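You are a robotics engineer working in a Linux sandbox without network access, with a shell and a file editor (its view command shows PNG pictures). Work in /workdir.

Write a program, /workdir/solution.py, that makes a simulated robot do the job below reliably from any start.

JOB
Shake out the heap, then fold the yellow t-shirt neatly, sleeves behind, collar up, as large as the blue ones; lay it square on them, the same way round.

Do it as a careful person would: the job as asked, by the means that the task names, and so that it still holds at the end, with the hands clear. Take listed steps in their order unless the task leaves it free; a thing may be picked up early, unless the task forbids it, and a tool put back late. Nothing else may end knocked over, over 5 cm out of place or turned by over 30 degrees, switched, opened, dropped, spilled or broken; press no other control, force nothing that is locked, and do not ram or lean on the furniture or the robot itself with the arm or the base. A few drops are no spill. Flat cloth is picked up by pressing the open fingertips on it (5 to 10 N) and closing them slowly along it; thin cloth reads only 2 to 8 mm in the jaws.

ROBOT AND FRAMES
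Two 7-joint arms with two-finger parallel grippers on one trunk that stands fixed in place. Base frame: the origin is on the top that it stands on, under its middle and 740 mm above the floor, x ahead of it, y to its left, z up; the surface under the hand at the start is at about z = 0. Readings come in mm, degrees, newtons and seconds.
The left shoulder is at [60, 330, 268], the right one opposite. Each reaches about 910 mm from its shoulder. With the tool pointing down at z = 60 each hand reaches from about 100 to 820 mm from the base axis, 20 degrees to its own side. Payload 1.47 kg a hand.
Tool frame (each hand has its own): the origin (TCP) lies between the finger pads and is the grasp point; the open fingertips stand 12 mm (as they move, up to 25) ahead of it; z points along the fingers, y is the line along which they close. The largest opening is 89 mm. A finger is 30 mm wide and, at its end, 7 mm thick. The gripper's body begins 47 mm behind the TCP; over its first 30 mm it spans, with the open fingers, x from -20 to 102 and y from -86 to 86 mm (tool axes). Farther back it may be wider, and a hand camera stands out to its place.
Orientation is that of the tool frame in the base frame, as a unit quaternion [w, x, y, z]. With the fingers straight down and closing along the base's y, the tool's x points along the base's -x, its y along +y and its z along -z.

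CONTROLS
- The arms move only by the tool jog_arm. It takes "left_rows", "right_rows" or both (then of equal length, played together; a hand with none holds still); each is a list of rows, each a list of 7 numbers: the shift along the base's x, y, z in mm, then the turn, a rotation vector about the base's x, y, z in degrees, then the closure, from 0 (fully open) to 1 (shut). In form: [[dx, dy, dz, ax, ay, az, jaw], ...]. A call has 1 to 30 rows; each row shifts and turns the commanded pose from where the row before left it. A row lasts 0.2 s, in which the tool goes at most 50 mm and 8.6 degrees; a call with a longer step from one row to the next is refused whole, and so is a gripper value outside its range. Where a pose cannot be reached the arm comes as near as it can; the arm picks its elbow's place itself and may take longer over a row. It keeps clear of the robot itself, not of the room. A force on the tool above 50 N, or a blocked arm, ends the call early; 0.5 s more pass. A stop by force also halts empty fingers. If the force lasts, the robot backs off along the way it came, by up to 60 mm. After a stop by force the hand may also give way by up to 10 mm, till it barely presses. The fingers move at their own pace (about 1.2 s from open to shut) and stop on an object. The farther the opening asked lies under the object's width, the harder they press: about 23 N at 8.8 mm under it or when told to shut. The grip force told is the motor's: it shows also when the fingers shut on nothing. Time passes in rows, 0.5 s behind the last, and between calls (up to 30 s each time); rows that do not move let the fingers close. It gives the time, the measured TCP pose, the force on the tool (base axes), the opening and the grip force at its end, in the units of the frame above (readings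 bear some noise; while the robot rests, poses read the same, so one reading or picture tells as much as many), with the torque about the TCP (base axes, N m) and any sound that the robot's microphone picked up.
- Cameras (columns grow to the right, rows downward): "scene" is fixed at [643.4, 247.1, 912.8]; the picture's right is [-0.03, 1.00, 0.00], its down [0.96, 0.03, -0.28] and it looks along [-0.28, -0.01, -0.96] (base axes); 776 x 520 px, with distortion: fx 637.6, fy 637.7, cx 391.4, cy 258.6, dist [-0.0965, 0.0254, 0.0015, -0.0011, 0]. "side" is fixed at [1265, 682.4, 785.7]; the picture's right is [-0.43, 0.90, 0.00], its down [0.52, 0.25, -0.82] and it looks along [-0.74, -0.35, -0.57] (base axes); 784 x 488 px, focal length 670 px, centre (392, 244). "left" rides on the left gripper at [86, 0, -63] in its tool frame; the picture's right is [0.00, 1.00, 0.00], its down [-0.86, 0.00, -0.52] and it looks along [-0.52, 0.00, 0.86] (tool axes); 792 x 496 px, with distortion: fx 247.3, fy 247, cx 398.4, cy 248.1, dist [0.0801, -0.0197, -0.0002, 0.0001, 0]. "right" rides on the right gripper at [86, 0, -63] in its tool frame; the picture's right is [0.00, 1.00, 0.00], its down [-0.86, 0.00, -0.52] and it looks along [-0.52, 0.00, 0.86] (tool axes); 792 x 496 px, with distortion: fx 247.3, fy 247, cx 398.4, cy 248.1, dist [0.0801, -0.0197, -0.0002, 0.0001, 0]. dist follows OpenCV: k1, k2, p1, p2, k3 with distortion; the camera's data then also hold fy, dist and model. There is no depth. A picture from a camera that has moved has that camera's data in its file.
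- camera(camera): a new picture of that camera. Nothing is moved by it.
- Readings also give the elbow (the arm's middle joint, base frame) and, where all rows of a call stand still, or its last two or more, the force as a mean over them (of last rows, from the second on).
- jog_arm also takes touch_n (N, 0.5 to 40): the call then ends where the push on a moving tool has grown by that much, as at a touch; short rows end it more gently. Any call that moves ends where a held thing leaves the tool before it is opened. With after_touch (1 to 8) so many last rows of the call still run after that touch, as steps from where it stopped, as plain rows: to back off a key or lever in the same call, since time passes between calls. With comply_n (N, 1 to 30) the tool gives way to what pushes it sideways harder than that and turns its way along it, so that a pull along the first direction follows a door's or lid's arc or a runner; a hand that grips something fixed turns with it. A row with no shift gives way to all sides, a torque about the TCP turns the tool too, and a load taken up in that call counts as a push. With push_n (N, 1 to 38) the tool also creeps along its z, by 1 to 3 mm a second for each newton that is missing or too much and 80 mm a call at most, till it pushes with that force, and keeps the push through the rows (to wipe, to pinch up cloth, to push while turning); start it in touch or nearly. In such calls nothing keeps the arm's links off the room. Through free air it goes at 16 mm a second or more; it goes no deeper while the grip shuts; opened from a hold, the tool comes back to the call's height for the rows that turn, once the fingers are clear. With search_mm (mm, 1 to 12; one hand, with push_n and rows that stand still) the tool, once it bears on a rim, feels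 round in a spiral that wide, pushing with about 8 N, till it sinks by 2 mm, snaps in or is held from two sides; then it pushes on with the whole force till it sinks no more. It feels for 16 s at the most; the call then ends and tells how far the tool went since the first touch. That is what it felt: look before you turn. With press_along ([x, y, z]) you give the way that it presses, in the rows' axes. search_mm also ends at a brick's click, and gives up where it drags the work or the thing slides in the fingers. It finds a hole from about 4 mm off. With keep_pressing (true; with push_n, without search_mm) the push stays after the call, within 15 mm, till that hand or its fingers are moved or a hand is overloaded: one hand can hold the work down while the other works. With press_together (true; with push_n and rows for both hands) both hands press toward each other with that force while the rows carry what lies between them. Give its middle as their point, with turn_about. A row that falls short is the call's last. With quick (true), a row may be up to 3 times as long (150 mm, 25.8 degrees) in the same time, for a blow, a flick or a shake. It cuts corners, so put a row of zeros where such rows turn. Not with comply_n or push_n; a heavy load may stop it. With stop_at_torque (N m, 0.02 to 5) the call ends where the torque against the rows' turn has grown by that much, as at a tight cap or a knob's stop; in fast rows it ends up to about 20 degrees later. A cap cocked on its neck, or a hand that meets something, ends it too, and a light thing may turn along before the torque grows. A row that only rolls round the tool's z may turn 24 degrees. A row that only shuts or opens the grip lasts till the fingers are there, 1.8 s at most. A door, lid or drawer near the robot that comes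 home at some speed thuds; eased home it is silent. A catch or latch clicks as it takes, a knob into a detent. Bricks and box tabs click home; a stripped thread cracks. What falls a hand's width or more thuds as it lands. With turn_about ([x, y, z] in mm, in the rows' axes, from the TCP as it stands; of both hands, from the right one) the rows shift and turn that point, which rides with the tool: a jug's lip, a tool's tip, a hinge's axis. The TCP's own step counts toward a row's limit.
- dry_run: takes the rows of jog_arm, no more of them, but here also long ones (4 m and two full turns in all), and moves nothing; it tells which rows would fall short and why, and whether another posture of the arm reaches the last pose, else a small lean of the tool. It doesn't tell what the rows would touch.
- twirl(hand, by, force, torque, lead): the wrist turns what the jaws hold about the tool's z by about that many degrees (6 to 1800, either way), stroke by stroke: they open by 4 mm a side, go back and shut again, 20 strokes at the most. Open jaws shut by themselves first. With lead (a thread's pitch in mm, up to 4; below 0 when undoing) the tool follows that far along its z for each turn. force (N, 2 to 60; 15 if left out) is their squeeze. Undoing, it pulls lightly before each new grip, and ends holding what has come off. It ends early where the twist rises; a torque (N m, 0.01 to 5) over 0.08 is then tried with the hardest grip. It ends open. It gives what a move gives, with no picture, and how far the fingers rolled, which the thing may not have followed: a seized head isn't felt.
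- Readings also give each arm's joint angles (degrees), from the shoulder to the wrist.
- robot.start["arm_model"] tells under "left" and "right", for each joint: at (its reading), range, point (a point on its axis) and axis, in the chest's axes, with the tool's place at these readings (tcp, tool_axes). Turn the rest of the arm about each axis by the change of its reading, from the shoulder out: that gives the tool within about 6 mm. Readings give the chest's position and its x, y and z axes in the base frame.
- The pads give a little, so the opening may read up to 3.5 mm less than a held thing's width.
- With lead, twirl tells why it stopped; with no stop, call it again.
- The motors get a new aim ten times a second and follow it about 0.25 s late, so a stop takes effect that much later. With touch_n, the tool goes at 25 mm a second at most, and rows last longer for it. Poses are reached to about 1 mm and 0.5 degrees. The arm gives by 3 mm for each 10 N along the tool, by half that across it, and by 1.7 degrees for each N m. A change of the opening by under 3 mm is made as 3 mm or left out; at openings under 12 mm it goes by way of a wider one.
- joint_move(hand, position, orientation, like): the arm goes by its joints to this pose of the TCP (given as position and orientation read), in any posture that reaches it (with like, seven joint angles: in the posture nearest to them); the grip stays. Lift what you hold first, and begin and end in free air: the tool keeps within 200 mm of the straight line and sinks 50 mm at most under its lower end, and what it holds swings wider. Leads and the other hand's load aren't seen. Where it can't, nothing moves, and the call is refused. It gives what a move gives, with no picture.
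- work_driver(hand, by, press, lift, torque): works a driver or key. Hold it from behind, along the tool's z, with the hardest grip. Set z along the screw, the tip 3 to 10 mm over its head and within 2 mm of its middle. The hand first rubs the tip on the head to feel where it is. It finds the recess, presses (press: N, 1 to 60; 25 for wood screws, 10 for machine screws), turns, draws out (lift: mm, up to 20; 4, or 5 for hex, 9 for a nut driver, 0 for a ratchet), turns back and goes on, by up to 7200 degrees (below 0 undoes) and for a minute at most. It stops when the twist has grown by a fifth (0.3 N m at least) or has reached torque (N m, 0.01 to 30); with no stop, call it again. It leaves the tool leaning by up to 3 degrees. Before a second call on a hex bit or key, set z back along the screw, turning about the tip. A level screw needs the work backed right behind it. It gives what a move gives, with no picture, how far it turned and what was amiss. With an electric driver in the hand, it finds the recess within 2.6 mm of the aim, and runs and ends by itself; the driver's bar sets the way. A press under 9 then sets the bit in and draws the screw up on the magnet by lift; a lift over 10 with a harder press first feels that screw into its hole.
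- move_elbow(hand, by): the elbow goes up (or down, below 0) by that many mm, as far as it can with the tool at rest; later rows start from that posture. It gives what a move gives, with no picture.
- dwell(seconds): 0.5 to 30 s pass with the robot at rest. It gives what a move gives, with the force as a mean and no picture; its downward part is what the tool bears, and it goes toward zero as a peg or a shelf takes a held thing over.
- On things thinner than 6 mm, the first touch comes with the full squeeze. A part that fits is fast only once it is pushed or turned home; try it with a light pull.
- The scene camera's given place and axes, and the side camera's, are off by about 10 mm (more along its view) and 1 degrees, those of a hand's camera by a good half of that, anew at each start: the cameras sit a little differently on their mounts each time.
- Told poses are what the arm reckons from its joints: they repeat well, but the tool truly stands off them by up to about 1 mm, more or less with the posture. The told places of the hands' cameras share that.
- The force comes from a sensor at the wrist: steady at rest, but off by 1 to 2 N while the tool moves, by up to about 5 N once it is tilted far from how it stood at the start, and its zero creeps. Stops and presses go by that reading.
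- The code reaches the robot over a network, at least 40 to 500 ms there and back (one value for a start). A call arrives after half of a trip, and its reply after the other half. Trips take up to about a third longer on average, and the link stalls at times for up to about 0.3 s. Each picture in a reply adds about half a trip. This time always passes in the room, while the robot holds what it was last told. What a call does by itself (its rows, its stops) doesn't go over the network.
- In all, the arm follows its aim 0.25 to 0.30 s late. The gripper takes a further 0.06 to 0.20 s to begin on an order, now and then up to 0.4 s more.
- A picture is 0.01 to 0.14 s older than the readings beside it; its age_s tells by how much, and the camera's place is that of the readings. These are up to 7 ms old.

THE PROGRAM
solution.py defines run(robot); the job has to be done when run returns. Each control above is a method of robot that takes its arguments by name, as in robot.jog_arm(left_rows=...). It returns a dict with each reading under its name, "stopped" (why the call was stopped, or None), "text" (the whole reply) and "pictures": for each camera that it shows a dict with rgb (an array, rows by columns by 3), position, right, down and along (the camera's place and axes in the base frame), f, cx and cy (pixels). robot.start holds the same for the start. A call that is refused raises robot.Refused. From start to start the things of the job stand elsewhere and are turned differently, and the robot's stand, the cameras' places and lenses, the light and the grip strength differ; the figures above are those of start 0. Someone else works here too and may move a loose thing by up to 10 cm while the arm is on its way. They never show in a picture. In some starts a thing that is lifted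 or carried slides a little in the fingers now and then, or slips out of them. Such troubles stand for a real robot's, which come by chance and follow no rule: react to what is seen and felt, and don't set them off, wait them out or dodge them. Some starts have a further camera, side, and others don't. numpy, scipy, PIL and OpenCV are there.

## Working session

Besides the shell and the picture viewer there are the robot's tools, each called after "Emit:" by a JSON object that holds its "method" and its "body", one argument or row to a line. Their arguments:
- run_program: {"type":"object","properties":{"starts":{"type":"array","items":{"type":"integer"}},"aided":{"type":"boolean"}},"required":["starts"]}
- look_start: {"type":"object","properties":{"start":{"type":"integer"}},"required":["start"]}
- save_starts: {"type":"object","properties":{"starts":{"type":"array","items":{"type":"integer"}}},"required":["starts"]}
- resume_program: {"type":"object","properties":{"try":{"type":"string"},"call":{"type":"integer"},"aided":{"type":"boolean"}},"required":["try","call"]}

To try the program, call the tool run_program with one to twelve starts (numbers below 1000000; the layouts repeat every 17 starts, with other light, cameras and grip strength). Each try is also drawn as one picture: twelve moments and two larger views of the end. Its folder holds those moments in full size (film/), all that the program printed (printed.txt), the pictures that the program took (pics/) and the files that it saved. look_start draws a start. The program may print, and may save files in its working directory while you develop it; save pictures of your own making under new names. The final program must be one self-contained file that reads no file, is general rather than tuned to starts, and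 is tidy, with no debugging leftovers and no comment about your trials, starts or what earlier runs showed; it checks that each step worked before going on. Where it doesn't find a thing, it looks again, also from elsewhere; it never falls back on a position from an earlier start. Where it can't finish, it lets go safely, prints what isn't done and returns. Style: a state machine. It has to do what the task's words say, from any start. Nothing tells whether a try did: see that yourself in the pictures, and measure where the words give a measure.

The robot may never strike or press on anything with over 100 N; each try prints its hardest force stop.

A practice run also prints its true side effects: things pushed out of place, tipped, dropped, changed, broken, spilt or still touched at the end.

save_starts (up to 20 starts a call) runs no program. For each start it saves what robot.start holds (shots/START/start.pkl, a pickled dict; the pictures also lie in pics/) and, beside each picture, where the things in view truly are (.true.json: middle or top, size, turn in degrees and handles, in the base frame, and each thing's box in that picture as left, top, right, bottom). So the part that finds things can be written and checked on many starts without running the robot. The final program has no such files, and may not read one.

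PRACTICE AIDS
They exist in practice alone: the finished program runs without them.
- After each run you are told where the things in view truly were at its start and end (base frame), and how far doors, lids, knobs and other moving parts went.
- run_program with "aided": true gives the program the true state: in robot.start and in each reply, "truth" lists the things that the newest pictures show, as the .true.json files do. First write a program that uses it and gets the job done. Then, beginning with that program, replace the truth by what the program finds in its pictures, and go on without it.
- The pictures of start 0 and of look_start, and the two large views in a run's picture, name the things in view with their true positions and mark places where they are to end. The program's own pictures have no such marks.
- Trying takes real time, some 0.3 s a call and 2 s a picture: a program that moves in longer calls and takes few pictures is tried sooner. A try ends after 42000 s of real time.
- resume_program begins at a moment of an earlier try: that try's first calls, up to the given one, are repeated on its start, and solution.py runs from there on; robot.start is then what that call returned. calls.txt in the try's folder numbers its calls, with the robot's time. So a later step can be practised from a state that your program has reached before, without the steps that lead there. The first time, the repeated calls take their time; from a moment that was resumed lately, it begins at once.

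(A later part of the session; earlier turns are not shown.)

```bash
cd /workdir; cat src/d_sight.py
```

```text
# ---------------------------------------------------------------- seeing

FINGER_SPHERES = np.array([(0, side * y, z - TIP, r) for side in (-1, 1)
                           for y, z, r in ((49, 3, 15), (50, -14, 17), (54, -32, 21), (72, -48, 24))]
                          + [(0, 0, -110, 44)], float)
POLE_SPHERES = np.array([(*(np.array(a) + t * np.subtract(b, a)), radius + 8) for a, b, radius in POLE
                         for t in np.linspace(0, 1, int(norm(np.subtract(b, a)) / radius) + 2)])


def tints(rgb, blur=0.8):
    """Warmth (yellow against blue), redness (red against green) and brightness of each pixel."""
    smooth = cv2.GaussianBlur(rgb.astype(np.float32), (0, 0), blur) + 3
    red, green, blue = np.moveaxis(np.log(smooth), -1, 0)
    return (red + green) / 2 - blue, red - green, smooth.mean(2)


def yellowness(rgb):
    """Above 0 on the yellow shirt."""
    warmth, redness, brightness = tints(rgb)
    least = 0.54 - 0.14 * np.clip((35 - brightness) / 20, 0, 1)
    return np.minimum(warmth - least, np.minimum(redness + 0.05, 0.3 + 0.2 * warmth - redness) * 3)


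def blueness(rgb):
    """Above 0 on the blue shirts."""
    warmth, redness, _ = tints(rgb, 1.2)
    return np.minimum(-0.09 - warmth, -0.1 - redness)


def grey_warmth(warmth, redness, brightness):
    """The warmth of grey things in a picture: the colder of its two peaks, grey and wood."""
    usable = (brightness > 45) & (brightness < 235) & (redness > -0.2)
    counts, edges = np.histogram(warmth[usable], bins=120, range=(-0.4, 0.8))
    counts, levels = np.sqrt(ndi.gaussian_filter1d(counts.astype(float), 2.5)), (edges[1:] + edges[:-1]) / 2
    wood = ndi.maximum_filter1d(np.r_[counts[27:], np.zeros(27)], 11)
    score = (counts + 0.05 * counts.max()) * (wood + 0.25 * counts.max()) * np.exp(-((levels - 0.04) / 0.3) ** 2)
    return levels[score.argmax()]


def find_room(views, arms):
    """Fit the table's outline to the wood in the views. The walls are where no veined floor shows beyond it,
    and not where the arms' spheres are."""
    step = 6
    line = np.arange(-1410, 1411, step)
    cells = np.stack([*np.meshgrid(line, line, indexing="ij"), np.zeros((len(line),) * 2)], -1)
    wood, plain, veins = np.zeros((3,) + cells.shape[:2], np.float32)
    for view in views:
        warmth, redness, brightness = tints(view.rgb, 1.2)
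        warmth = warmth - grey_warmth(warmth, redness, brightness)
        telling = (brightness > 35) & (warmth > -0.2) & (warmth < 0.8) & (redness > -0.25)
        votes = np.where(telling, np.where(warmth > 0.135, 1, -1), 0).astype(np.float32)
        shade = np.log(view.rgb.mean(2, dtype=np.float32) + 5)
        grain = np.abs(cv2.GaussianBlur(shade, (0, 0), 1.5) - cv2.GaussianBlur(shade, (0, 0), 4))
        grain = cv2.medianBlur(np.clip(grain * 3000, 0, 255).astype(np.uint8), 31).astype(np.float32)
        pixels = view.project(cells)
        votes = cv2.remap(votes, pixels, None, cv2.INTER_NEAREST) * (norm(cells - view.position) < 3 * view.position[2])
        wood += votes > 0
        plain += votes < 0
        veins += (votes < 0) * cv2.remap(grain, pixels, None, cv2.INTER_NEAREST)
    score = np.where(wood > 0, 1, np.where(plain > 0, -0.6, 0)).astype(np.float32)
    fits = []
    for angle in np.arange(180.0):
        turned = cv2.warpAffine(score, cv2.getRotationMatrix2D((len(line) // 2,) * 2, -angle, 1), score.shape)
        inside = cv2.boxFilter(turned, -1, (int(TABLE_DEPTH / step), int(TABLE_LENGTH / step)),
                               normalize=False, borderType=cv2.BORDER_CONSTANT)
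        for base in arms[:, 0]:
            inside[np.abs(line - base @ heading(angle)) > TABLE_LENGTH / 2 - 30] = -1e8
            inside[:, np.abs(line - base @ heading(angle + 90)) > TABLE_DEPTH / 2 - 30] = -1e8
        i, j = np.unravel_index(inside.argmax(), inside.shape)
        fits.append((inside[i, j], angle, line[i], line[j]))
    _, angle, middle_u, middle_v = max(fits)
    u, v = cells @ heading(angle) - middle_u, cells @ heading(angle + 90) - middle_v
    known = (plain > 0) & (wood == 0)

    def floor_share(beyond, beside):
        strip = known & (beyond > 30) & (beyond < 300) & beside
        return (veins[strip] > 25 * plain[strip]).sum() / (50 + strip.sum())

    def guess(side):
        room = Room(angle - 180 * (side < 0), side * middle_u + TABLE_LENGTH / 2, side * middle_v + TABLE_DEPTH / 2)
        return (floor_share(side * v - TABLE_DEPTH / 2, np.abs(u) < TABLE_LENGTH / 2)
                - floor_share(side * u - TABLE_LENGTH / 2, np.abs(v) < 300) - min(room.from_walls(arms).min(), 0) / 100), room

    return min(map(guess, (1, -1)), key=by_cost)[1]


class TableEdges:
    """Keeps the room's place true to the table's edges, as the hands' cameras come to see them from near."""

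    def __init__(self, room):
        self.room, self.first = room, np.array([room.table.angle, room.end, room.wall])
        self.found = self.places()
        self.errors = np.full(len(self.found), 1e4)

    def places(self):
        corners = self.room.table.corners()
        return np.linspace(corners, np.roll(corners, -1, 0), 25)[2:-2].reshape(-1, 3)

    def add(self, view):
        """Find where the wood ends, across each edge, and fit the room to the surest of all that has been found.
        A view is the less sure the more it slants, and from beyond an edge it also shows the table's flank."""
        places, outward = self.places(), np.tile(heading(self.room.table.angle + np.array([180, 270, 0, 90])), (21, 1))
        probes = places[:, None] + np.arange(-50, 51, 2.0)[:, None] * outward[:, None]
        pixels, rays = view.project(probes), places - view.position
        warmth = cv2.remap(tints(view.rgb)[0], pixels, None, cv2.INTER_LINEAR)
        errors = 2 + (0.01 * norm(rays) ** 2 + 100 * np.maximum(-(rays * outward).sum(1), 0)) / view.position[2]
        better = (view.holds(pixels).all(1) & unhidden(view.position, probes[:, ::10], view.blinds).all(1) & (errors < self.errors)
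                  & (np.ptp(warmth, axis=1) < 0.5) & (warmth[:, :8].mean(1) > warmth[:, -8:].mean(1) + 0.1))
        self.found[better] = probes[better, ndi.gaussian_filter1d(warmth[better], 2, axis=1, order=1).argmin(1)]
        self.errors[better] = errors[better]

        def misses(pose):
            return np.r_[Room(*pose).on_table(self.found) / self.errors, (pose - self.first) * [1.2, 0.1, 0.1]]

        self.room.place(*least_squares(misses, self.first, loss="soft_l1").x)


def unhidden(eye, points, spheres):
    """Whether each point can be seen from the eye past the spheres (x, y, z, radius). Eyes may be many."""
    rays = points - eye[..., None, :]
    length = norm(rays)[..., None]
    centres = spheres[..., :3] - eye[..., None, :]
    along = rays @ np.swapaxes(centres, -1, -2) / length
    nearest = np.clip(along, 0, length)
    squares = (centres ** 2).sum(-1)[..., None, :] - 2 * along * nearest + nearest ** 2
    return (squares > spheres[..., None, :, 3] ** 2).all(-1)


def with_radii(centres, radii):
    return np.concatenate([centres, np.broadcast_to(radii[:, None], centres.shape[:-1] + (1,))], -1)


def own_blinds(centres, position, frame):
    """The spheres of an arm that can stand before its own hand camera."""
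    fingers = position[..., None, :] + FINGER_SPHERES[:, :3] @ np.swapaxes(frame, -1, -2)
    return np.concatenate([with_radii(centres[..., :WRIST, :], RADII[:WRIST] + 10),
                           with_radii(fingers, FINGER_SPHERES[:, 3])], -2)


class Grid:
    """Level cells; columns run along the base's x, rows along its y."""

    def __init__(self, origin, step):
        self.origin, self.step = origin, step

    def index(self, points):
        return (np.asarray(points)[..., :2] - self.origin[:2]) / self.step

    def place(self, indices):
        indices = np.asarray(indices, float)
        return np.concatenate([self.origin[:2] + indices * self.step, 0 * indices[..., :1]], -1)

    def at(self, values, points):
        column, row = np.moveaxis(self.index(points), -1, 0)
        found = ndi.map_coordinates(values, [np.ravel(row), np.ravel(column)], order=1, mode="nearest")
        return found.reshape(row.shape)


class Chart(Grid):
    """A square as seen from above, put together from views, the most trusted first.
    What it shows is taken to lie at a height over the table or, with an overhang given, over the table and the pile."""

    def __init__(self, centre, half, views, room, height, overhang=None, step=2.0):
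        super().__init__(at_height(centre, height) - [half, half, 0], step)
        line = np.arange(int(2 * half / step) // 5 * 5) * step
        self.cells = self.origin + np.stack([*np.meshgrid(line, line), np.zeros((len(line),) * 2)], -1)
        self.height, self.overhang = height, overhang
        if overhang is not None:
            self.cells[..., 2] += room.ground(self.cells, overhang)
        self.near_table = room.on_table(self.cells) > -70
        self.source = np.full(self.cells.shape[:2], -1)
        self.layers = []
        coarse = self.cells[2::5, 2::5]
        for index, view in enumerate(views):
            pixels = view.project(self.cells)
            if view.position[2] > SHELF_HEIGHT:
                for level in (SHELF_HEIGHT, min(SHELF_HEIGHT + 200, view.position[2])):
                    crossing = self.cells + (view.position - self.cells) * level / view.position[2]
                    pixels[crossing @ room.axes[1] > room.wall - SHELF_DEPTH - 15] = -999
            clear = unhidden(view.position, coarse.reshape(-1, 3), view.blinds).reshape(coarse.shape[:2])
            seen = np.kron(clear, np.ones((5, 5), bool)) & view.holds(pixels)
            self.source[seen & (self.source < 0)] = index
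            self.layers.append((view, pixels))

    def merged(self, colour, unknown=-1):
        """A colour's measure, laid out on the chart. Where no view is sure to be clear, the first may yet show it."""
        layers = [cv2.remap(colour(view.rgb), pixels, None, cv2.INTER_LINEAR) for view, pixels in self.layers]
        merged = np.where(layers[0] > 0, layers[0], unknown)
        for index, values in enumerate(layers):
            merged[self.source == index] = values[self.source == index]
        return merged

    def outline(self, colour, least=4000.0):
        """The outline of the largest patch of a colour, or None."""
        mask = largest_patch((self.merged(colour) > 0) & self.near_table)
        return Outline(self, mask) if mask.sum() * self.step ** 2 > least else None

    def hidden(self, points):
        """Whether no view shows these points."""
        return self.at(np.pad(self.source[1:-1, 1:-1] < 0, 1, constant_values=True).astype(float), points) > 0


def largest_patch(mask):
    labels, count = ndi.label(ndi.binary_opening(mask, iterations=1))
    if not count:
        return np.zeros_like(mask)
    return ndi.binary_fill_holes(labels == np.bincount(labels.ravel())[1:].argmax() + 1)


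class Outline:
    """The outline of a patch on a grid: its rim in steps of about 8 mm, with the way inward at each."""

    def __init__(self, grid, mask):
        self.grid, self.mask = grid, mask
        self.area = mask.sum() * grid.step ** 2
        inner, outer = (cv2.distanceTransform(m.astype(np.uint8), cv2.DIST_L2, 5) for m in (mask, ~mask))
        self.depth = (inner - outer - mask + 0.5) * grid.step
        stride = int(8 / grid.step)
        self.points = grid.place(np.argwhere(mask[::stride, ::stride])[:, ::-1] * stride)
        self.centre = self.points.mean(0)
        contour = max(cv2.findContours(mask.astype(np.uint8), cv2.RETR_EXTERNAL, cv2.CHAIN_APPROX_NONE)[0], key=len)
        line = ndi.gaussian_filter1d(grid.place(contour[::-1, 0]), 3.5 / grid.step, axis=0, mode="wrap")
        line = np.r_[line, line[:1]]
        along = np.r_[0, np.cumsum(norm(np.diff(line, axis=0)))]
        steps = np.linspace(0, along[-1], max(int(along[-1] / 8), 8), endpoint=False)
        self.rim = np.stack([np.interp(steps, along, column) for column in line.T], 1)
        self.inward = np.cross(UP, unit(ndi.gaussian_filter1d(self.rim, 2.2, axis=0, order=1, mode="wrap")))

    def inside(self, points):
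        """How far inside the outline the points lie."""
        return self.grid.at(self.depth, points)

    def extent(self, start, direction):
        """How far the patch reaches from a point in a direction."""
        steps = np.arange(0, 400.0)
        return np.max(steps[self.inside(start + steps[:, None] * direction) > 0], initial=0)

    def tip(self, near, outward):
        """The corner that points outward, near a point."""
        apart = norm(self.rim - at_height(near, 0))
        rim = self.rim[apart < max(60, apart.min() + 30)]
        out = rim @ outward
        middle = np.average(rim, 0, np.maximum(out - out.max() + 14, 0))
        return middle + outward * (out.max() - middle @ outward)

    def box(self, eye=None, height=0.0):
        """The rectangle along the charted patch's four edges. An eye beyond an edge also sees the flank under it."""
        angle, sure = cv2.minAreaRect(self.rim[:, :2].astype(np.float32))[2], ~self.grid.hidden(self.rim - 6 * self.inward)
        for _ in range(3):
            frame, edges, slopes = Frame(self.centre, angle), [], []
            for outward in heading(angle + np.array([-90.0, 0, 90, 180])):
                out, along = (self.rim - frame.origin) @ outward, (self.rim - frame.origin) @ np.cross(UP, outward)
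                on_edge = (out > 0) & (np.abs(along - (along.max() + along.min()) / 2) < 0.36 * np.ptp(along))
                on_edge &= sure | ((on_edge & sure).sum() < 8)
                edges.append(np.percentile(out[on_edge], 60))
                slopes.append(np.polyfit(along[on_edge], out[on_edge], 1)[0])
                if eye is not None:
                    edges[-1] -= max((eye - frame.origin) @ outward - edges[-1], 0) * height / eye[2]
            angle -= np.degrees(np.median(slopes))
        right, top, left, bottom = edges
        return Box(frame.at([(right - left) / 2, (top - bottom) / 2]), frame.angle, [right + left, top + bottom], height)

    def features(self):
        """The shape as seen from each point of the rim, in that point's own axes."""
        count = len(self.rim)
        axes = np.stack([self.inward, np.cross(self.inward, UP)], 1)
        steps = np.array([2, 4, 7, 12, 20, 34])
        steps = np.r_[steps, -steps]
        neighbours = self.rim[(np.arange(count)[:, None] + steps) % count] - self.rim[:, None]
        neighbours = neighbours @ np.swapaxes(axes, 1, 2) / (4.0 * np.abs(steps)[:, None])
        radii = np.repeat([45.0, 95, 170, 270, 390], 9)
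        fan = heading(np.outer([34, 30, 26, 20, 15], np.arange(-4, 5)).ravel())[:, :2] * radii[:, None]
        around = np.tanh(self.inside(self.rim[:, None] + fan @ axes) / (0.3 * radii))
        middle = (axes @ (self.centre - self.rim)[..., None])[..., 0] / 120
        whole = np.tile([self.area / 4e4 - 2.7, count / 50 - 3.5], (count, 1))
        return np.c_[neighbours.reshape(count, -1), around, middle, whole].astype(np.float32)


def drawn(corners):
    """The outline of a polygon."""
    grid = Grid(corners.min(0) - 40, 2.0)
    mask = np.zeros(grid.index(corners.max(0) + 40).astype(int)[::-1], np.uint8)
    return Outline(grid, cv2.fillPoly(mask, [grid.index(corners).round().astype(np.int32)], 1) > 0)


# The right half of the flat shirt's outline, from the middle of the hem.
HEM, ARMPIT, CUFF, SLEEVE_TIP = (170, 0), (170, 265), (206, 260), (262, 340)
SHOULDER_TIP, NECK_SIDE, NAPE = (149, 427), (54, 473), (0, 462)
LENGTH = NECK_SIDE[1]
NECK_DEPTH = 67.0       # how far the front neckline dips


def pattern(folds=None):
    """Points round the flat shirt. Folds tell for each side (1, -1) that is folded in how far out the fold lies."""
    pieces = []
    for side in (1, -1):
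        corners = [HEM, ARMPIT, CUFF, SLEEVE_TIP, SHOULDER_TIP]
        if folds and side in folds:
            corners = [(folds[side], 0), (folds[side], np.interp(folds[side], *zip(NECK_SIDE, SHOULDER_TIP)))]
        corners = np.array([(0, 0), *corners, NECK_SIDE, NAPE])[::side] * [side, 1]
        pieces += [np.linspace(a, b, int(norm(b - a) / 15) + 1, endpoint=False) for a, b in zip(corners, corners[1:])]
    return np.concatenate(pieces)


def fit_pattern(outline, points, guesses):
    """The frame near one of the guesses in which the points lie best on the outline."""
    def depths(pose):
        return np.r_[outline.inside(Frame([pose[0], pose[1], 0], pose[2] / 3).at(points)), 0.3 * (pose - first)]

    fits = []
    for guess in guesses:
        pose = first = np.r_[guess.origin[:2], 3 * guess.angle]
        for scale in (40, 7):
            fit = least_squares(depths, pose, loss="cauchy", f_scale=scale, max_nfev=25,
                                jac=lambda p: np.stack([depths(p + d) - depths(p - d) for d in np.eye(3)], 1) / 2)
            pose = fit.x
        fits.append((fit.cost, pose))
    pose = min(fits, key=by_cost)[1]
    return Frame([pose[0], pose[1], 0], pose[2] / 3)


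def find_neckline(views, frame, top, height):
    """How clearly the dark seam of the front neckline shows on a shirt that ends so far up the frame; 0 if hidden."""
    line = np.arange(-110, 111.0)
    cells = frame.at(np.stack(np.meshgrid(line, line + top - NECK_DEPTH), -1)) + height * UP
    probes, contrasts = cells[110:170:20, 70:151:20].reshape(-1, 3), [0.0]
    for view in views:
        if not (unhidden(view.position, probes, view.blinds).all() and view.holds(view.project(probes)).all()):
            continue
        shade = cv2.remap(np.log(view.rgb.mean(2, dtype=np.float32) + 5), view.project(cells), None, cv2.INTER_CUBIC)
        shade = cv2.GaussianBlur(shade, (0, 0), 0.7)
        for radius in (48, 56, 64, 72, 82):
            darkness = []
            for outward in heading(np.degrees(np.linspace(-62, 62, 60) / radius) - 90)[:, :2]:
                inner, seam, outer = (cv2.getRectSubPix(shade, (61, 53), ((radius + d) * outward + (110, 110 + radius)).tolist())
                                      for d in (-4, 0, 4))
                darkness.append(np.clip(np.minimum(inner, outer) - seam, -0.06, 0.12))
            contrasts.append(np.mean([ndi.maximum_filter(part.mean(0), 3) for part in np.array_split(darkness, 5)], 0).max())
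    return max(contrasts)
```

```bash
cd /workdir; ls runs | tail -12; ls runs/031_start113 | head -40; cat dev/f.sh; cat dev/hooks.py; cat dev/b1.py
```

```text
025_start34
025_start35
025_start36
025_start38
025_start43
025_start48
031_start106
031_start109
031_start110
031_start111
031_start113
031_start116
c01.jpg
c02.jpg
c03.jpg
c04.jpg
c05.jpg
c06.jpg
c07.jpg
c08.jpg
c09.jpg
c10.jpg
c11.jpg
c12.jpg
c13.jpg
c14.jpg
c15.jpg
calls.txt
film
film.png
log.pkl
pics
printed.txt
seen.pkl
solution.py
#!/bin/bash
grep -a -v -E "^[0-9]+ (camera|joint_move|jog_arm)|^  (DRY|AIM|STRETCH|REHEARSE|GO_ON)|^[a-z]|^    TRUE" /workdir/runs/$1/printed.txt | sed -E 's/strain ([0-9.]+) cost [0-9]+/s\1/; s/ lean [0-9]+//g; s/TRUE open/T/; s/misfit/mf/; s/sticking out/out/' | cut -c1-${2:-200}
"""the program with logging and chart pictures"""
import sys; sys.path.insert(0,'/workdir/dev')
import lib,traceback
from lib import *
from aid import Logged,chart_picture
QUIET=False; import os; lib.MOST_HANDLINGS=int(os.environ.get("MOST",40))
R1=lambda v:np.round(np.asarray(v,float)).astype(int).tolist()
def timed(cls,name,show):
    f=getattr(cls,name)
    def g(s,*a,**k):
        t=time.process_time()
        try: r=f(s,*a,**k)
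        except Trouble as e: print('  %s FAILED %s %.0fs'%(name.upper(),e,time.process_time()-t),flush=True); raise
        text=show(s,r,*a,**k)
        if text: print('  %s %s %.0fs'%(name.upper(),text,time.process_time()-t),flush=True)
        return r
    setattr(cls,name,g)
def brief(c): return 'strain %.1f cost %.0f '%(c.strain,c.cost)+' '.join('%s%s>%s lean %d'%(h[0],R1(c.poses(1)[h][0]),R1(c.poses(c.count-3)[h][0]),np.degrees(np.arccos(-c.poses(1)[h][1][2,2]))) for h in c.hands)
timed(Spots,'rehearse',lambda s,r,f:'%s %d folding %.1f'%(R1(f.origin[:2]),f.angle%360,s.folding[s.nearness(f).argmax()]))
timed(Eyes,'aim',lambda s,r,h,*a:'%s %s'%(h,r[:2]))
timed(Handler,'pinch',lambda s,r,c:' '.join('%s w%.1f z%.0f'%(h[0],s.body.width(h),s.body.pose(h)[0][2]) for h in c.hands))
timed(Handler,'stretch',lambda s,r,c,k:'span %.0f'%norm(s.body.pose('left')[0]-s.body.pose('right')[0]))
neck=lib.find_neckline
def spy_neck(views,frame,top,height):
    r=neck(views,frame,top,height); print('  NECK top %.0f contrast %.3f'%(top,r)); return r
lib.find_neckline=spy_neck
timed(Handler,'room_for',lambda s,r,h,w:'%s %s of %s'%(h,R1(r),R1(w)) if abs(w[2])>1 else '')
go_on=Course.go_on
def spy_go_on(c,key,postures):
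    at=int(np.argmin(np.abs(c.stages-key))); dq={h[0]:R1(np.degrees(postures[h]-c.postures[h][at])) for h in c.hands}; before=c.strain; r=go_on(c,key,postures)
    if c.strain>5 or max(np.abs(d).max() for d in dq.values())>14:
        print('  GO_ON key %d strain %.1f (planned %.1f) dq'%(key,c.strain,before),dq,{h[0]:R1(np.degrees(postures[h])) for h in c.hands},flush=True)
        if c.strain>10: pickle.dump(c,open('course%d.pkl'%(time.time()%1e5),'wb'))
    return r
Course.go_on=spy_go_on
class Watch(Job):
    def __init__(s,robot):
        super().__init__(robot); s.k=0; s.robot=robot; s.t0=time.time(); print('room',bearing(s.room.axes[0]).round(),round(s.room.end),round(s.room.wall))
    def report(s,trouble):
        print('  TROUBLE',repr(trouble),flush=True)
        if isinstance(trouble,(ValueError,IndexError)): traceback.print_exc(file=sys.stdout)
    def save(s,tag,lines=(),marks=(),half=330,centre=None):
        c=Chart(s.outline.centre if centre is None else centre,half,[v for v,_ in s.outline.grid.layers],s.room,s.outline.grid.height,s.outline.grid.overhang,half/220); im=chart_picture(c,s.outline,marks); n=len(im)-1
        px=lambda p:(n-c.index(p)[...,::-1]).round().astype('i4')
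        for l in lines:
            if len(l)==4: cv2.polylines(im,[px(l)],True,(255,255,0),1)
            else:
                for p in px(l): cv2.circle(im,tuple(map(int,p)),1,(255,255,0),-1)
        s.k+=1; cv2.putText(im,f'{s.k} {tag}',(4,16),0,.55,(255,255,255),2); cv2.imwrite(f'c{s.k:02d}.jpg',im)
        pickle.dump((tag,s.outline.grid.origin,s.outline.grid.step,np.packbits(s.outline.mask),s.outline.mask.shape,getattr(s.robot,'yellow',None),getattr(s.robot,'n',0)),open('seen.pkl','ab'))
    def cross(s):
        t=getattr(s.robot,'yellow',None)
        if not t or 'own_corners' not in t: return 0
        H1,H2,S1,S2=np.array(t['own_corners']); return np.cross(H1-H2,np.array(t['neck'])-H2)[2]/1000
    def truth(s):
        t=getattr(s.robot,'yellow',None)
        return 'TRUE open %s top %s cross %.0f'%(t.get('lies_open'),t.get('top_z'),s.cross()) if t else ''
    def find_pile(s):
        r=super().find_pile(); p=s.room.pile; print('  PILE',p.origin,round(p.angle,1),p.size,getattr(s.robot,'blue','')); return r
    def plan_ahead(s):
        p=s.spread
        if s.folds is None: print('  SEE %d area %.0f open %d flat %d face %d'%(s.k+1,s.outline.area,p.open,p.flat,p.face),np.array(getattr(p,'flaws',[])),p.frame and (R1(p.frame.origin[:2]),round(p.frame.angle%360)),s.truth(),'clock %.0f'%(time.time()-s.t0),flush=True)
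        super().plan_ahead()
    def shake_out(s):
        plan=s.shaker.plan
        def spy(*a):
            t=time.process_time(); r=choice,laying,c=plan(*a); name=([k for k,v in HOLDS.items() if v is choice.hold]+['swap' if choice.hold is SWAP else 'one'])[0]
            print('  HOLD',name,'sure %.2f'%choice.sureness,'straight'*bool(choice.straight),'spot',R1(laying.spot.origin[:2]),round(laying.spot.angle),'side',laying.side,'keep',choice.keeping_side(c.grips),'lift',laying.lift,brief(c),'%.0fs'%(time.process_time()-t),flush=True)
            s.save(name+' face%d'%s.spread.face,[s.spread.frame.at(pattern())] if s.spread.frame else [],[(h[0],g.middle) for h,g in c.grips.items()]); return r
        s.shaker.plan=spy
        try: return super().shake_out()
        finally: s.shaker.plan=plan
    def take(s,course,*a):
        if s.folds is not None: print('  TAKE',course.count,'keys',brief(course),flush=True)
        super().take(course,*a)
    def next_fold(s):
        before=dict(s.folds); r=super().next_fold(); print('  FOLDS',{k:round(v) for k,v in (s.folds or before).items()},r.name,R1(s.frame.origin[:2]),'%.1f'%(s.frame.angle%360),s.truth())
        for side in before: print('    profile',side,*side_profile(s.outline,s.frame,side)[1][::3].astype(int))
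        s.save(r.name,[s.frame.at(pattern(before))]); return r
    def check_packet(s):
        r=super().check_packet(); p=s.room.pile; b=s.packet
        print('  PACKET at',p.local(b.origin),'turn %.1f'%wrap(b.angle-p.angle),'size',b.size,'want',p.size,'misfit %.0f'%s.carrier.misfit(b),{k:round(float(v),2) for k,v in packet_flaws(s.outline,[v for v,_ in s.outline.grid.layers],b,s.room).items()},'own',b.origin[:2],round(b.angle%360,1),'pile',p.origin[:2],round(p.angle,1),'clock %.0f'%(time.time()-s.t0),flush=True)
        t=getattr(s.robot,'yellow',None)
        if t: print('    TRUE',{k:t.get(k) for k in('centre','size','yaw','top_z','neck','corners')},getattr(s.robot,'blue',''))
        s.save(r.name,[b.corners(),p.corners()],half=220); return r
def run(robot):
    try: Watch(robot if QUIET else Logged(robot)).run()
    except Exception: traceback.print_exc(file=sys.stdout)
"""real batch with extra pictures and a time cap"""
import sys; sys.path.insert(0,'/workdir/dev')
import lib,hooks,traceback
from lib import *
from aid import Logged
CAP=7000
class B1(hooks.Watch):
    def __init__(s,robot):
        super().__init__(robot); s.cam='side' if 'side' in robot.start['pictures'] and not hooks.QUIET else 'scene'
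        h=s.handler; let_go=h.let_go; stretch=h.stretch; face=s.eyes.face
        def lg(*a): s.body.look(s.cam); let_go(*a)
        def st(*a): stretch(*a); s.body.look(s.cam)
        def fc(frame):
            r=face(frame); print('  FACE',r,'cross %.0f'%s.cross(),'call',getattr(s.robot,'n',0),'frame',frame.origin[:2],round(frame.angle,1)); return r
        h.let_go=lg; h.stretch=st; s.eyes.face=fc
    def take(s,course,*a):
        if time.time()-s.t0>CAP+(0 if s.folds is None else 2600): raise Unfinished('time cap')
        super().take(course,*a)
        if s.folds is not None: s.body.look(course.hands[0])
    def start_over(s,reason):
        if s.folds is not None and any(s.tries.values()) and time.time()-s.t0>5000: raise Unfinished(str(reason))
        return super().start_over(reason)
def run(robot):
    try: B1(robot if hooks.QUIET else Logged(robot)).run()
    except Exception: traceback.print_exc(file=sys.stdout)
```

View /workdir/runs/031_start113/film.png

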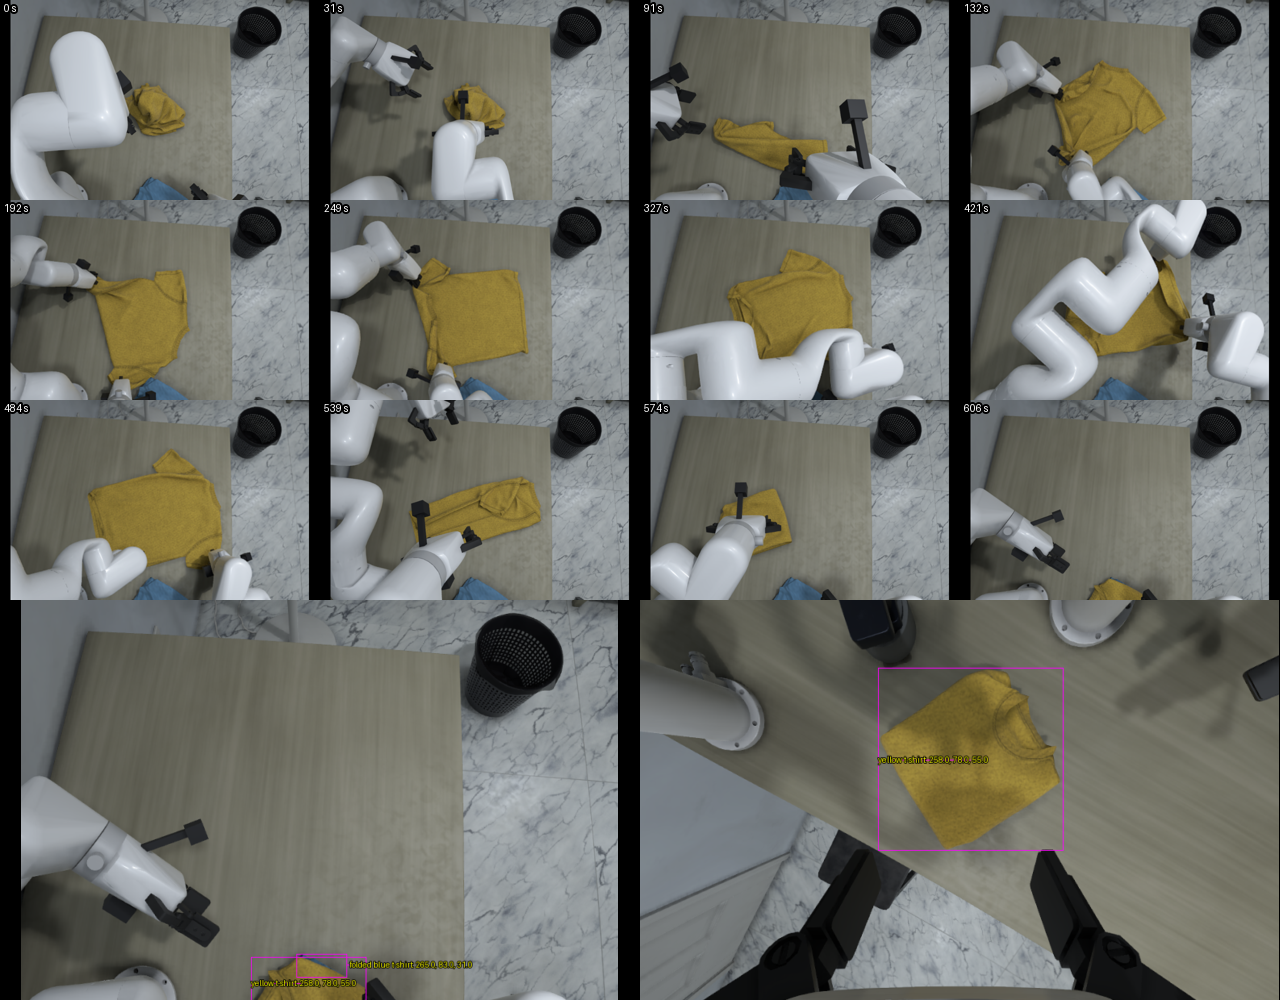

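```bash
cd /workdir; dev/f.sh 031_start113 230; echo; dev/f.sh 031_start111 230
```

```text
  NECK top 113 contrast 0.012
  NECK top 123 contrast 0.068
  NECK top 113 contrast 0.007
  NECK top 123 contrast 0.012
  PILE [265.9  81.7   0. ] 105.8 [217.1 246. ] BLUE [265.0, 83.0, 31.0] 107.0
  SEE 1 area 31836 open 0 flat 0 face 0 [] None T 0.18 top 131.0 cross 8 clock 114
  HOLD one sure 0.13  spot [242, 518] 312 side 1 keep 0 lift 1 s3.0 l[440, 477, 8]>[253, 507, 15] 4s
  PINCH l w5.9 z6 0s
  SEE 2 area 48608 open 0 flat 0 face 0 [] None T 0.28 top 52.0 cross -12 clock 1720
  HOLD HS sure 0.12  spot [306, 455] 336 side -1 keep 0 lift 1 s1.1 l[378, 408, 7]>[413, 659, 10] r[442, 173, 7]>[226, 238, 12] 6s
  PINCH l w6.3 z7 r w6.7 z10 0s
  SEE 3 area 115660 open 0 flat 0 face 0 [] None T 0.64 top 46.0 cross 3 clock 2590
  HOLD HS sure 0.79  spot [306, 455] 336 side -1 keep 0 lift 1 s4.7 l[203, 381, 12]>[413, 659, 14] r[591, 260, 13]>[226, 238, 11] 15s
  PINCH l w3.7 z10 r w3.7 z8 0s
  SEE 4 area 122660 open 0 flat 0 face 0 [7.5 0.5 0.2 4.3 2.6] ([300, 656], 294) T 0.68 top 38.0 cross -31 clock 3241
  HOLD AS sure 0.92  spot [306, 455] 336 side -1 keep 0 lift 1 s0.3 l[594, 343, 8]>[397, 622, 11] r[221, 257, 7]>[243, 275, 12] 5s
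  PINCH l w3.7 z4 r w5.5 z3 0s
  SEE 5 area 146936 open 0 flat 0 face 0 [4.5 0.3 0.4 0.3 1.3] ([639, 268], 145) T 0.81 top 33.0 cross -102 clock 3707
  HOLD HH sure 0.94  spot [306, 455] 336 side -1 keep 0 lift 1 s0.4 l[700, 401, 8]>[384, 592, 9] r[533, 164, 7]>[256, 305, 9] 4s
  PINCH l w4.8 z5 r w4.4 z3 0s
  NECK top 473 contrast 0.014
  FACE 1 cross 104 call 143 frame [270.9 474.5] 339.9
  SEE 6 area 158116 open 1 flat 1 face 1 [ 0.9 -0.2  0.4  0.6  0.7] ([271, 474], 340) T 0.88 top 27.0 cross 104 clock 4218
  FOLDS {1: 99} FOLD_SIDE [271, 474] 339.9 T 0.88 top 27.0 cross 104
  TAKE 10 keys s0.1 l[510, 132, 4]>[602, 384, 12] r[242, 335, 4]>[267, 403, 15]
REFUSED joint_move it found no way there; nothing moved
REFUSED joint_move it found no way there; nothing moved
REFUSED joint_move it found no way there; nothing moved
REFUSED joint_move it found no way there; nothing moved
  PINCH l w3.3 z2 r w3.3 z4 0s
  TROUBLE 'a side is folded in too far'
  FOLDS {1: 99} SHAKE_OUT [280, 477] 334.3 T 0.67 top 45.0 cross 73
    profile 1 94 97 97 95 92 90 88 86 83 79 77 73 73 70 68 65 64 64
  HOLD AA sure 0.45  spot [306, 455] 336 side -1 keep 0 lift 1 s0.5 l[696, 471, 7]>[381, 585, 10] r[628, 258, 14]>[259, 311, 13] 4s
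  PINCH l w4.8 z3 r w4.8 z11 0s
  SEE 9 area 141368 open 0 flat 0 face 0 [1.7 0.1 1.6 0.4 1.6] ([679, 276], 159) T 0.77 top 38.0 cross -143 clock 5214
  HOLD HH sure 0.89  spot [306, 455] 336 side -1 keep 0 lift 1 s0.4 l[710, 422, 8]>[384, 592, 9] r[596, 143, 7]>[256, 305, 9] 4s
  PINCH l w4.8 z3 r w4.1 z3 0s
  NECK top 473 contrast 0.012
  FACE 1 cross 137 call 217 frame [282.4 463.7] 334.7
  SEE 10 area 172328 open 1 flat 1 face 1 [ 0.6  0.6  0.2  0.2 -0.1] ([282, 464], 335) T 0.95 top 32.0 cross 137 clock 5979
  FOLDS {1: 99} FOLD_SIDE [282, 464] 334.7 T 0.95 top 32.0 cross 137
  TAKE 10 keys s8.6 l[223, 326, 9]>[262, 408, 19] r[519, 88, 4]>[632, 329, 20]
  PINCH l w3.7 z6 r w3.0 z3 0s
  FOLDS {1: 96, -1: 101} FOLD_SIDE [277, 463] 336.6 T 0.72 top 32.0 cross 91
    profile 1 90 90 91 91 92 94 95 96 96 97 95 96 96 97 98 100 100 99
  TAKE 10 keys s0.4 l[352, 601, 5]>[308, 499, 18]
  PINCH l w3.3 z4 0s
  FOLDS {1: 95, -1: 101} FOLD_SIDE [275, 468] 335.3 T 0.63 top 26.0 cross 29
    profile 1 96 94 95 95 95 95 96 98 97 97 96 95 95 95 95 97 97 95
    profile -1 86 90 93 94 95 97 102 104 113 120 126 190 212 234 227 197 180 152
  TAKE 10 keys s0.0 l[674, 536, 4]>[574, 318, 25]
  PINCH l w3.0 z2 0s
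  FOLDS {1: 94, -1: 102} FOLD_HALF [275, 468] 335.2 T 0.53 top 32.0 cross 27
    profile 1 96 95 94 94 94 94 95 96 96 94 94 94 93 93 94 96 94 94
    profile -1 87 90 94 96 98 101 103 107 107 108 109 110 110 108 103 102 102 99
  TAKE 10 keys s0.4 l[721, 346, 12]>[285, 532, 30] r[656, 209, 19]>[232, 402, 34]
  PINCH l w4.1 z7 r w4.1 z16 0s
  NECK top 120 contrast 0.077
  NECK top 120 contrast 0.077
  PACKET at [177.3 332.4] turn 50.6 size [210.3 239.2] want [217.1 246. ] mf 367 {'size': 0.31, 'out': 0.32, 'corners': 0.63, 'collar': 0.39} own [347.1 449. ] 156.4 pile [266.7  81. ] 105.8 clock 7017
  TAKE 12 keys s0.4 l[304, 551, 14]>[310, 164, 66] r[235, 404, 17]>[176, 131, 64]
  PINCH l w6.3 z11 r w7.8 z14 0s
  NECK top 114 contrast 0.073
  NECK top 114 contrast 0.073
  PACKET at [-9.5  6. ] turn 0.1 size [223.2 227.4] want [217.1 246. ] mf 15 {'size': 0.85, 'out': 0.52, 'corners': 0.49, 'collar': 0.41} own [256.   84.2] 105.9 pile [266.7  81. ] 105.8 clock 7467

  NECK top 122 contrast 0.056
  NECK top 112 contrast 0.012
  NECK top 122 contrast 0.007
  NECK top 112 contrast 0.012
  NECK top 123 contrast 0.045
  NECK top 112 contrast 0.014
  NECK top 123 contrast 0.011
  NECK top 112 contrast 0.012
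  PILE [-164.6  116.5    0. ] 62.5 [215.6 245.6] BLUE [-164.0, 121.0, 31.0] 61.0
  SEE 1 area 32844 open 0 flat 0 face 0 [] None T 0.17 top 129.0 cross 8 clock 178
  HOLD one sure 0.11  spot [479, 23] 252 side 1 keep 0 lift 1 s0.0 r[382, -337, 7]>[474, 9, 9] 2s
  PINCH r w5.5 z6 0s
  SEE 2 area 57296 open 0 flat 0 face 0 [] None T 0.32 top 43.0 cross -23 clock 1344
  HOLD one sure 0.43  spot [479, 23] 252 side 1 keep 0 lift 1 s0.2 r[498, 16, 7]>[474, 9, 9] 2s
  PINCH r w6.1 z4 0s
  SEE 3 area 59756 open 0 flat 0 face 0 [] None T 0.33 top 44.0 cross -31 clock 2001
  HOLD HS sure 0.52  spot [585, -82] 216 side 1 keep 0 lift 1 s3.2 l[482, 19, 9]>[438, 95, 15] r[459, -174, 7]>[708, -277, 13] 5s
  PINCH l w5.5 z6 r w6.1 z4 0s
  SEE 4 area 116876 open 0 flat 0 face 0 [] None T 0.63 top 48.0 cross -39 clock 2592
  HOLD SS sure 0.76  spot [542, 3] 228 side 1 keep 0 lift 1 s0.5 l[237, -88, 8]>[361, 145, 9] r[644, -152, 7]>[703, -163, 11] 5s
  PINCH l w5.5 z4 r w5.5 z4 0s
  SEE 5 area 139372 open 0 flat 0 face 0 [ 5.1 -0.1  0.3  0.1  1.7] ([305, -243], 47) T 0.75 top 32.0 cross -92 clock 3372
  HOLD HH sure 0.98  spot [607, -103] 204 side 1 keep 0 lift 1 s3.7 l[201, -120, 9]>[529, 35, 11] r[432, -338, 9]>[657, -253, 9] 11s
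  PINCH l w4.1 z4 r w5.5 z4 0s
  NECK top 473 contrast 0.010
  FACE 1 cross 130 call 134 frame [ 630.9 -102.6] 201.0
  SEE 6 area 168988 open 1 flat 1 face 1 [0.6 0.6 1.1 0.3 0.1] ([631, -103], 201) T 0.91 top 30.0 cross 130 clock 3841
  FOLDS {1: 98} FOLD_SIDE [631, -103] 201.0 T 0.91 top 30.0 cross 130
  TAKE 10 keys s0.2 l[222, -58, 6]>[281, -213, 12] r[569, 43, 6]>[608, -58, 12]
  PINCH l w4.3 z5 r w3.5 z5 0s
  FOLDS {1: 103, -1: 93} FOLD_SIDE [621, -92] 203.4 T 0.73 top 40.0 cross 74
    profile 1 92 96 98 100 101 103 105 106 104 104 103 102 103 103 105 105 106 106
  TAKE 10 keys s0.0 l[669, -235, 12]>[628, -141, 14] r[382, -459, 6]>[269, -200, 30]
  PINCH l w2.3 z10 r w3.2 z4 0s
  FOLDS {1: 102, -1: 89} FOLD_HALF [637, -95] 202.2 T 0.5 top 39.0 cross 24
    profile 1 100 101 102 103 104 105 105 106 105 106 103 102 101 101 101 102 103 102
    profile -1 83 81 78 80 85 86 87 88 89 90 90 90 91 91 91 91 90 89
  TAKE 10 keys s5.1 l[195, -187, 12]>[612, -14, 29] r[240, -330, 14]>[680, -135, 29]
  PINCH l w4.1 z10 r w4.3 z12 0s
  NECK top 113 contrast 0.059
  NECK top 113 contrast 0.059
  PACKET at [758.1 140.4] turn -35.6 size [207.4 225.2] want [215.6 245.6] mf 800 {'size': 0.93, 'out': 0.13, 'corners': 0.46, 'collar': 0.5} own [ 570.1 -114.9] 26.5 pile [-165.3  116.8] 62.0 clock 4810
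  TAKE 14 keys s1.0 l[614, -7, 16]>[-187, 214, 65] r[680, -140, 14]>[-77, 156, 64]
  PINCH l w6.4 z13 r w6.7 z10 0s
  NECK top 117 contrast 0.072
  NECK top 117 contrast 0.072
  PACKET at [ -1.1 -22.7] turn -1.9 size [228.  233.7] want [215.6 245.6] mf 25 {'size': 0.56, 'out': 0.68, 'corners': 0.87, 'collar': 0.41} own [-173.4  103.3] 56.9 pile [-160.7  122.1] 58.8 clock 5592
  TAKE 7 keys s0.7 l[-186, 220, 57]>[-187, 232, 64] r[-63, 136, 55]>[-53, 147, 64]
  PINCH l w6.1 z54 r w5.5 z52 0s
  NECK top 120 contrast 0.075
  NECK top 120 contrast 0.075
  PACKET at [ -2.2 -11. ] turn -2.4 size [234.7 240.4] want [215.6 245.6] mf 17 {'size': 0.87, 'out': 0.8, 'corners': 0.86, 'collar': 0.4} own [-168.3  113.9] 56.4 pile [-160.7  122.1] 58.8 clock 5984
```

```bash
cd /workdir; dev/f.sh 031_start106 230; echo; dev/f.sh 031_start109 230; echo; dev/f.sh 031_start110 230
```

```text
  NECK top 121 contrast 0.060
  NECK top 111 contrast 0.006
  NECK top 121 contrast 0.009
  NECK top 111 contrast 0.012
  PILE [-268.   174.3    0. ] 36.8 [213.7 242.4] BLUE [-268.0, 172.0, 31.0] 38.0
  SEE 1 area 33264 open 0 flat 0 face 0 [] None T 0.18 top 128.0 cross 8 clock 454
  HOLD one sure 0.08  spot [321, 187] 264 side 1 keep 0 lift 1 s0.0 r[280, -150, 12]>[319, 172, 10] 2s
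  PINCH r w3.1 z12 0s
  SEE 2 area 62924 open 0 flat 0 face 0 [] None T 0.35 top 39.0 cross -27 clock 1706
  HOLD one sure 0.81  spot [321, 187] 264 side 1 keep 0 lift 1 s0.4 r[351, 172, 7]>[319, 172, 10] 3s
  PINCH r w7.0 z4 0s
  SEE 3 area 69744 open 0 flat 0 face 0 [] None T 0.39 top 46.0 cross -44 clock 2345
  HOLD one sure 0.67  spot [321, 187] 264 side 1 keep 0 lift 1 s0.0 r[375, 25, 7]>[319, 172, 9] 2s
  PINCH r w5.1 z4 0s
  SEE 4 area 71632 open 0 flat 0 face 0 [] None T 0.39 top 49.0 cross -20 clock 2779
  HOLD SS sure 0.70  spot [448, 102] 240 side 1 keep 0 lift 1 s2.8 l[358, 180, 10]>[241, 204, 12] r[218, -231, 12]>[640, -26, 14] 6s
  PINCH l w4.7 z6 r w5.5 z10 0s
  SEE 5 area 125556 open 0 flat 0 face 0 [7.  0.  0.7 0.2 2.5] ([265, -176], 57) T 0.68 top 31.0 cross 65 clock 3439
  HOLD HH sure 0.98  spot [405, 144] 240 side 1 keep 0 lift 1 s3.2 l[151, -58, 10]>[262, 210, 11] r[413, -241, 8]>[534, 53, 15] 9s
  PINCH l w3.5 z7 r w3.1 z5 0s
  NECK top 473 contrast 0.083
  FACE -1 cross -97 call 138 frame [425.9 171.7] 239.9
  SEE 6 area 155452 open 1 flat 1 face -1 [0.8 0.5 1.  0.7 0.8] ([426, 172], 240) T 0.84 top 31.0 cross -97 clock 4146
  HOLD swap sure 1.00  spot [257, 38] 324 side -1 keep -1 lift 0.87 s5.9 l[304, 220, 7]>[362, 157, 10] r[539, 94, 9]>[177, -98, 14] 46s
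  PINCH l w3.9 z5 r w2.7 z8 0s
  SEE 7 area 94388 open 0 flat 0 face 0 [] None T 0.52 top 45.0 cross 41 clock 4889
  HOLD HH sure 1.00  spot [257, 165] 276 side -1 keep -1 lift 1 s8.6 l[345, 151, 8]>[415, 167, 10] r[183, -86, 9]>[102, 134, 9] 13s
  PINCH l w3.5 z6 r w3.9 z8 0s
  NECK top 473 contrast 0.014
  FACE 1 cross 130 call 183 frame [263.7 182.2] 273.9
  SEE 8 area 168812 open 1 flat 1 face 1 [0.6 0.7 0.9 0.3 0.1] ([264, 182], 274) T 0.91 top 30.0 cross 130 clock 5718
  FOLDS {1: 97} FOLD_SIDE [264, 182] 273.9 T 0.91 top 30.0 cross 130
  TAKE 10 keys s5.4 l[106, 153, 7]>[218, 161, 17] r[89, -212, 9]>[282, -199, 15]
  PINCH l w3.1 z5 r w3.9 z8 0s
  FOLDS {1: 91, -1: 103} FOLD_SIDE [258, 194] 274.4 T 0.68 top 34.0 cross 82
    profile 1 98 89 95 96 95 95 93 92 90 92 90 90 90 89 89 89 89 89
  TAKE 10 keys s0.4 l[399, 190, 6]>[336, 185, 17] r[486, -164, 4]>[307, -178, 30]
  PINCH l w4.7 z5 r w4.7 z4 0s
  FOLDS {1: 90, -1: 92} FOLD_HALF [254, 195] 275.3 T 0.48 top 47.0 cross 43
    profile 1 92 84 91 93 93 93 92 90 90 90 90 89 89 89 90 91 90 90
    profile -1 90 91 91 95 97 96 96 96 96 94 93 93 91 91 91 90 89 88
  TAKE 10 keys s1.0 l[224, -266, 9]>[189, 213, 31] r[368, -249, 11]>[322, 219, 28]
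  PINCH l w3.1 z6 r w3.5 z10 0s
  NECK top 116 contrast 0.072
Not done: the yellow shirt does not lie folded on the pile. Stopped while checking the folded shirt: the folded shirt is not neat: size.

  NECK top 123 contrast 0.062
  NECK top 112 contrast 0.010
  NECK top 123 contrast 0.000
  NECK top 112 contrast 0.011
  NECK top 122 contrast 0.073
  NECK top 112 contrast 0.007
  NECK top 122 contrast 0.011
  NECK top 112 contrast 0.014
  PILE [-192.9  151.1    0. ] 48.0 [216.2 243.6] BLUE [-189.0, 150.0, 31.0] 49.0
  SEE 1 area 32256 open 0 flat 0 face 0 [] None T 0.18 top 129.0 cross 8 clock 204
  HOLD one sure 0.04  spot [623, -113] 180 side 1 keep 0 lift 1 s0.0 r[313, -123, 9]>[608, -113, 9] 2s
  PINCH r w4.5 z10 0s
  SEE 2 area 60592 open 0 flat 0 face 0 [] None T 0.35 top 39.0 cross -14 clock 1573
  HOLD one sure 0.28  spot [623, -113] 180 side 1 keep 0 lift 1 s0.1 r[212, -25, 10]>[608, -113, 9] 2s
  PINCH r w8.3 z8 0s
  SEE 3 area 73740 open 0 flat 0 face 0 [] None T 0.41 top 65.0 cross 18 clock 2160
  HOLD HS sure 0.36  spot [538, 15] 228 side 1 keep 0 lift 1 s3.3 l[381, -14, 7]>[357, 158, 10] r[652, -98, 8]>[699, -150, 8] 6s
  PINCH l w5.8 z5 r w4.8 z5 0s
  NECK top 473 contrast 0.025
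  FACE 1 cross 140 call 93 frame [ 599.  -202.6] 150.5
  SEE 4 area 159716 open 1 flat 0 face 1 [ 2.  -0.1  0.8  0.2  0.6] ([599, -203], 150) T 0.87 top 36.0 cross 140 clock 2889
  HOLD HH sure 0.98  spot [560, -6] 216 side 1 keep 0 lift 1 s1.0 l[652, -63, 12]>[455, 112, 9] r[512, -316, 7]>[640, -143, 9] 11s
  PINCH l w3.8 z7 r w4.8 z2 0s
  NECK top 473 contrast 0.029
  NECK top 473 contrast 0.040
  FACE -1 cross 132 call 123 frame [573.8  10.6] 215.7
  SEE 5 area 161972 open 1 flat 1 face -1 [1.  0.5 1.  0.5 0.4] ([574, 11], 216) T 0.87 top 33.0 cross 132 clock 3465
  HOLD swap sure 1.00  spot [348, 37] 252 side 1 keep -1 lift 1 s1.7 l[485, 118, 6]>[193, 71, 12] r[648, -121, 4]>[493, -26, 10] 12s
  PINCH l w5.1 z4 r w4.5 z2 0s
  SEE 6 area 100888 open 0 flat 0 face 0 [] None T 0.54 top 50.0 cross 66 clock 3938
  HOLD HH sure 1.00  spot [560, -6] 216 side 1 keep 1 lift 0.87 s2.0 l[485, -7, 5]>[455, 112, 11] r[203, 94, 4]>[640, -143, 10] 10s
  PINCH l w3.8 z3 r w3.2 z2 0s
  NECK top 473 contrast 0.066
  FACE -1 cross -121 call 172 frame [584.6  -0.1] 213.2
  SEE 7 area 162092 open 1 flat 1 face -1 [0.4 0.3 0.9 0.5 0.4] ([585, 0], 213) T 0.89 top 28.0 cross -121 clock 4577
  HOLD swap sure 1.00  spot [348, 37] 252 side 1 keep -1 lift 1 s1.1 l[490, 105, 6]>[193, 71, 12] r[654, -130, 4]>[493, -26, 10] 11s
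  PINCH l w4.5 z4 r w3.2 z2 0s
  SEE 8 area 101376 open 0 flat 0 face 0 [] None T 0.55 top 53.0 cross -62 clock 5187
  HOLD HH sure 1.00  spot [560, -6] 216 side 1 keep 1 lift 0.87 s2.0 l[491, -17, 5]>[455, 112, 11] r[209, 84, 4]>[640, -143, 10] 9s
  PINCH l w2.9 z2 r w4.5 z3 0s
  NECK top 473 contrast 0.040
  FACE -1 cross 141 call 222 frame [576.5 -16.1] 214.3
  SEE 9 area 166340 open 1 flat 1 face -1 [0.7 0.4 1.1 0.1 0.2] ([576, -16], 214) T 0.88 top 38.0 cross 141 clock 5969
  HOLD swap sure 1.00 straight spot [348, 37] 252 side 1 keep -1 lift 1 s0.6 l[480, 109, 6]>[201, 69, 12] r[659, -152, 4]>[485, -23, 10] 11s
  PINCH l w2.9 z3 r w3.5 z2 0s
  SEE 10 area 105072 open 0 flat 0 face 0 [] None T 0.56 top 51.0 cross 73 clock 6451
  HOLD HH sure 1.00 straight spot [560, -6] 216 side 1 keep 1 lift 0.87 s1.8 l[503, -15, 5]>[460, 105, 11] r[203, 82, 4]>[635, -135, 10] 8s
  PINCH l w3.8 z2 r w4.8 z2 0s
  NECK top 473 contrast 0.073
  FACE -1 cross -136 call 274 frame [580.4  -6.3] 215.8
  SEE 11 area 162864 open 1 flat 1 face -1 [0.3 0.3 0.9 0.2 0.4] ([580, -6], 216) T 0.89 top 28.0 cross -136 clock 7065
  HOLD swap sure 1.00  spot [348, 37] 252 side 1 keep -1 lift 1 s0.6 l[477, 108, 5]>[193, 71, 12] r[656, -136, 4]>[493, -26, 10] 10s
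Not done: the yellow shirt does not lie folded on the pile. Stopped while shaking the shirt out: time cap.

  NECK top 112 contrast 0.011
  NECK top 122 contrast 0.063
  NECK top 112 contrast 0.010
  NECK top 122 contrast 0.012
  PILE [267.8  42.4   0. ] 155.0 [215.5 244.8] BLUE [265.0, 39.0, 31.0] 155.0
  SEE 1 area 32412 open 0 flat 0 face 0 [] None T 0.18 top 130.0 cross 8 clock 105
  HOLD one sure 0.05  spot [324, 221] 36 side 1 keep 0 lift 1 s0.9 l[564, 485, 8]>[336, 230, 12] 5s
  PINCH l w5.2 z5 0s
  SEE 2 area 57880 open 0 flat 0 face 0 [] None T 0.33 top 42.0 cross 11 clock 1551
  HOLD HH sure 0.43  spot [325, 475] 336 side -1 keep 0 lift 1 s1.5 l[641, 527, 7]>[403, 613, 10] r[572, 346, 19]>[275, 325, 12] 5s
  PINCH l w9.9 z4 r w4.4 z15 0s
  TROUBLE Trouble('the arms cannot go on from the postures they took')
  ROOM_FOR ['left', 'right'] [0, 0, -363] of [0, 0, -363] 0s
  ROOM_FOR ['left'] [0, 0, 17] of [0, 0, 17] 0s
  ROOM_FOR ['right'] [0, 0, 9] of [0, 0, 9] 0s
Not done: the yellow shirt does not lie folded on the pile. Stopped while seeing how the yellow shirt lies: the yellow shirt cannot be found.
```

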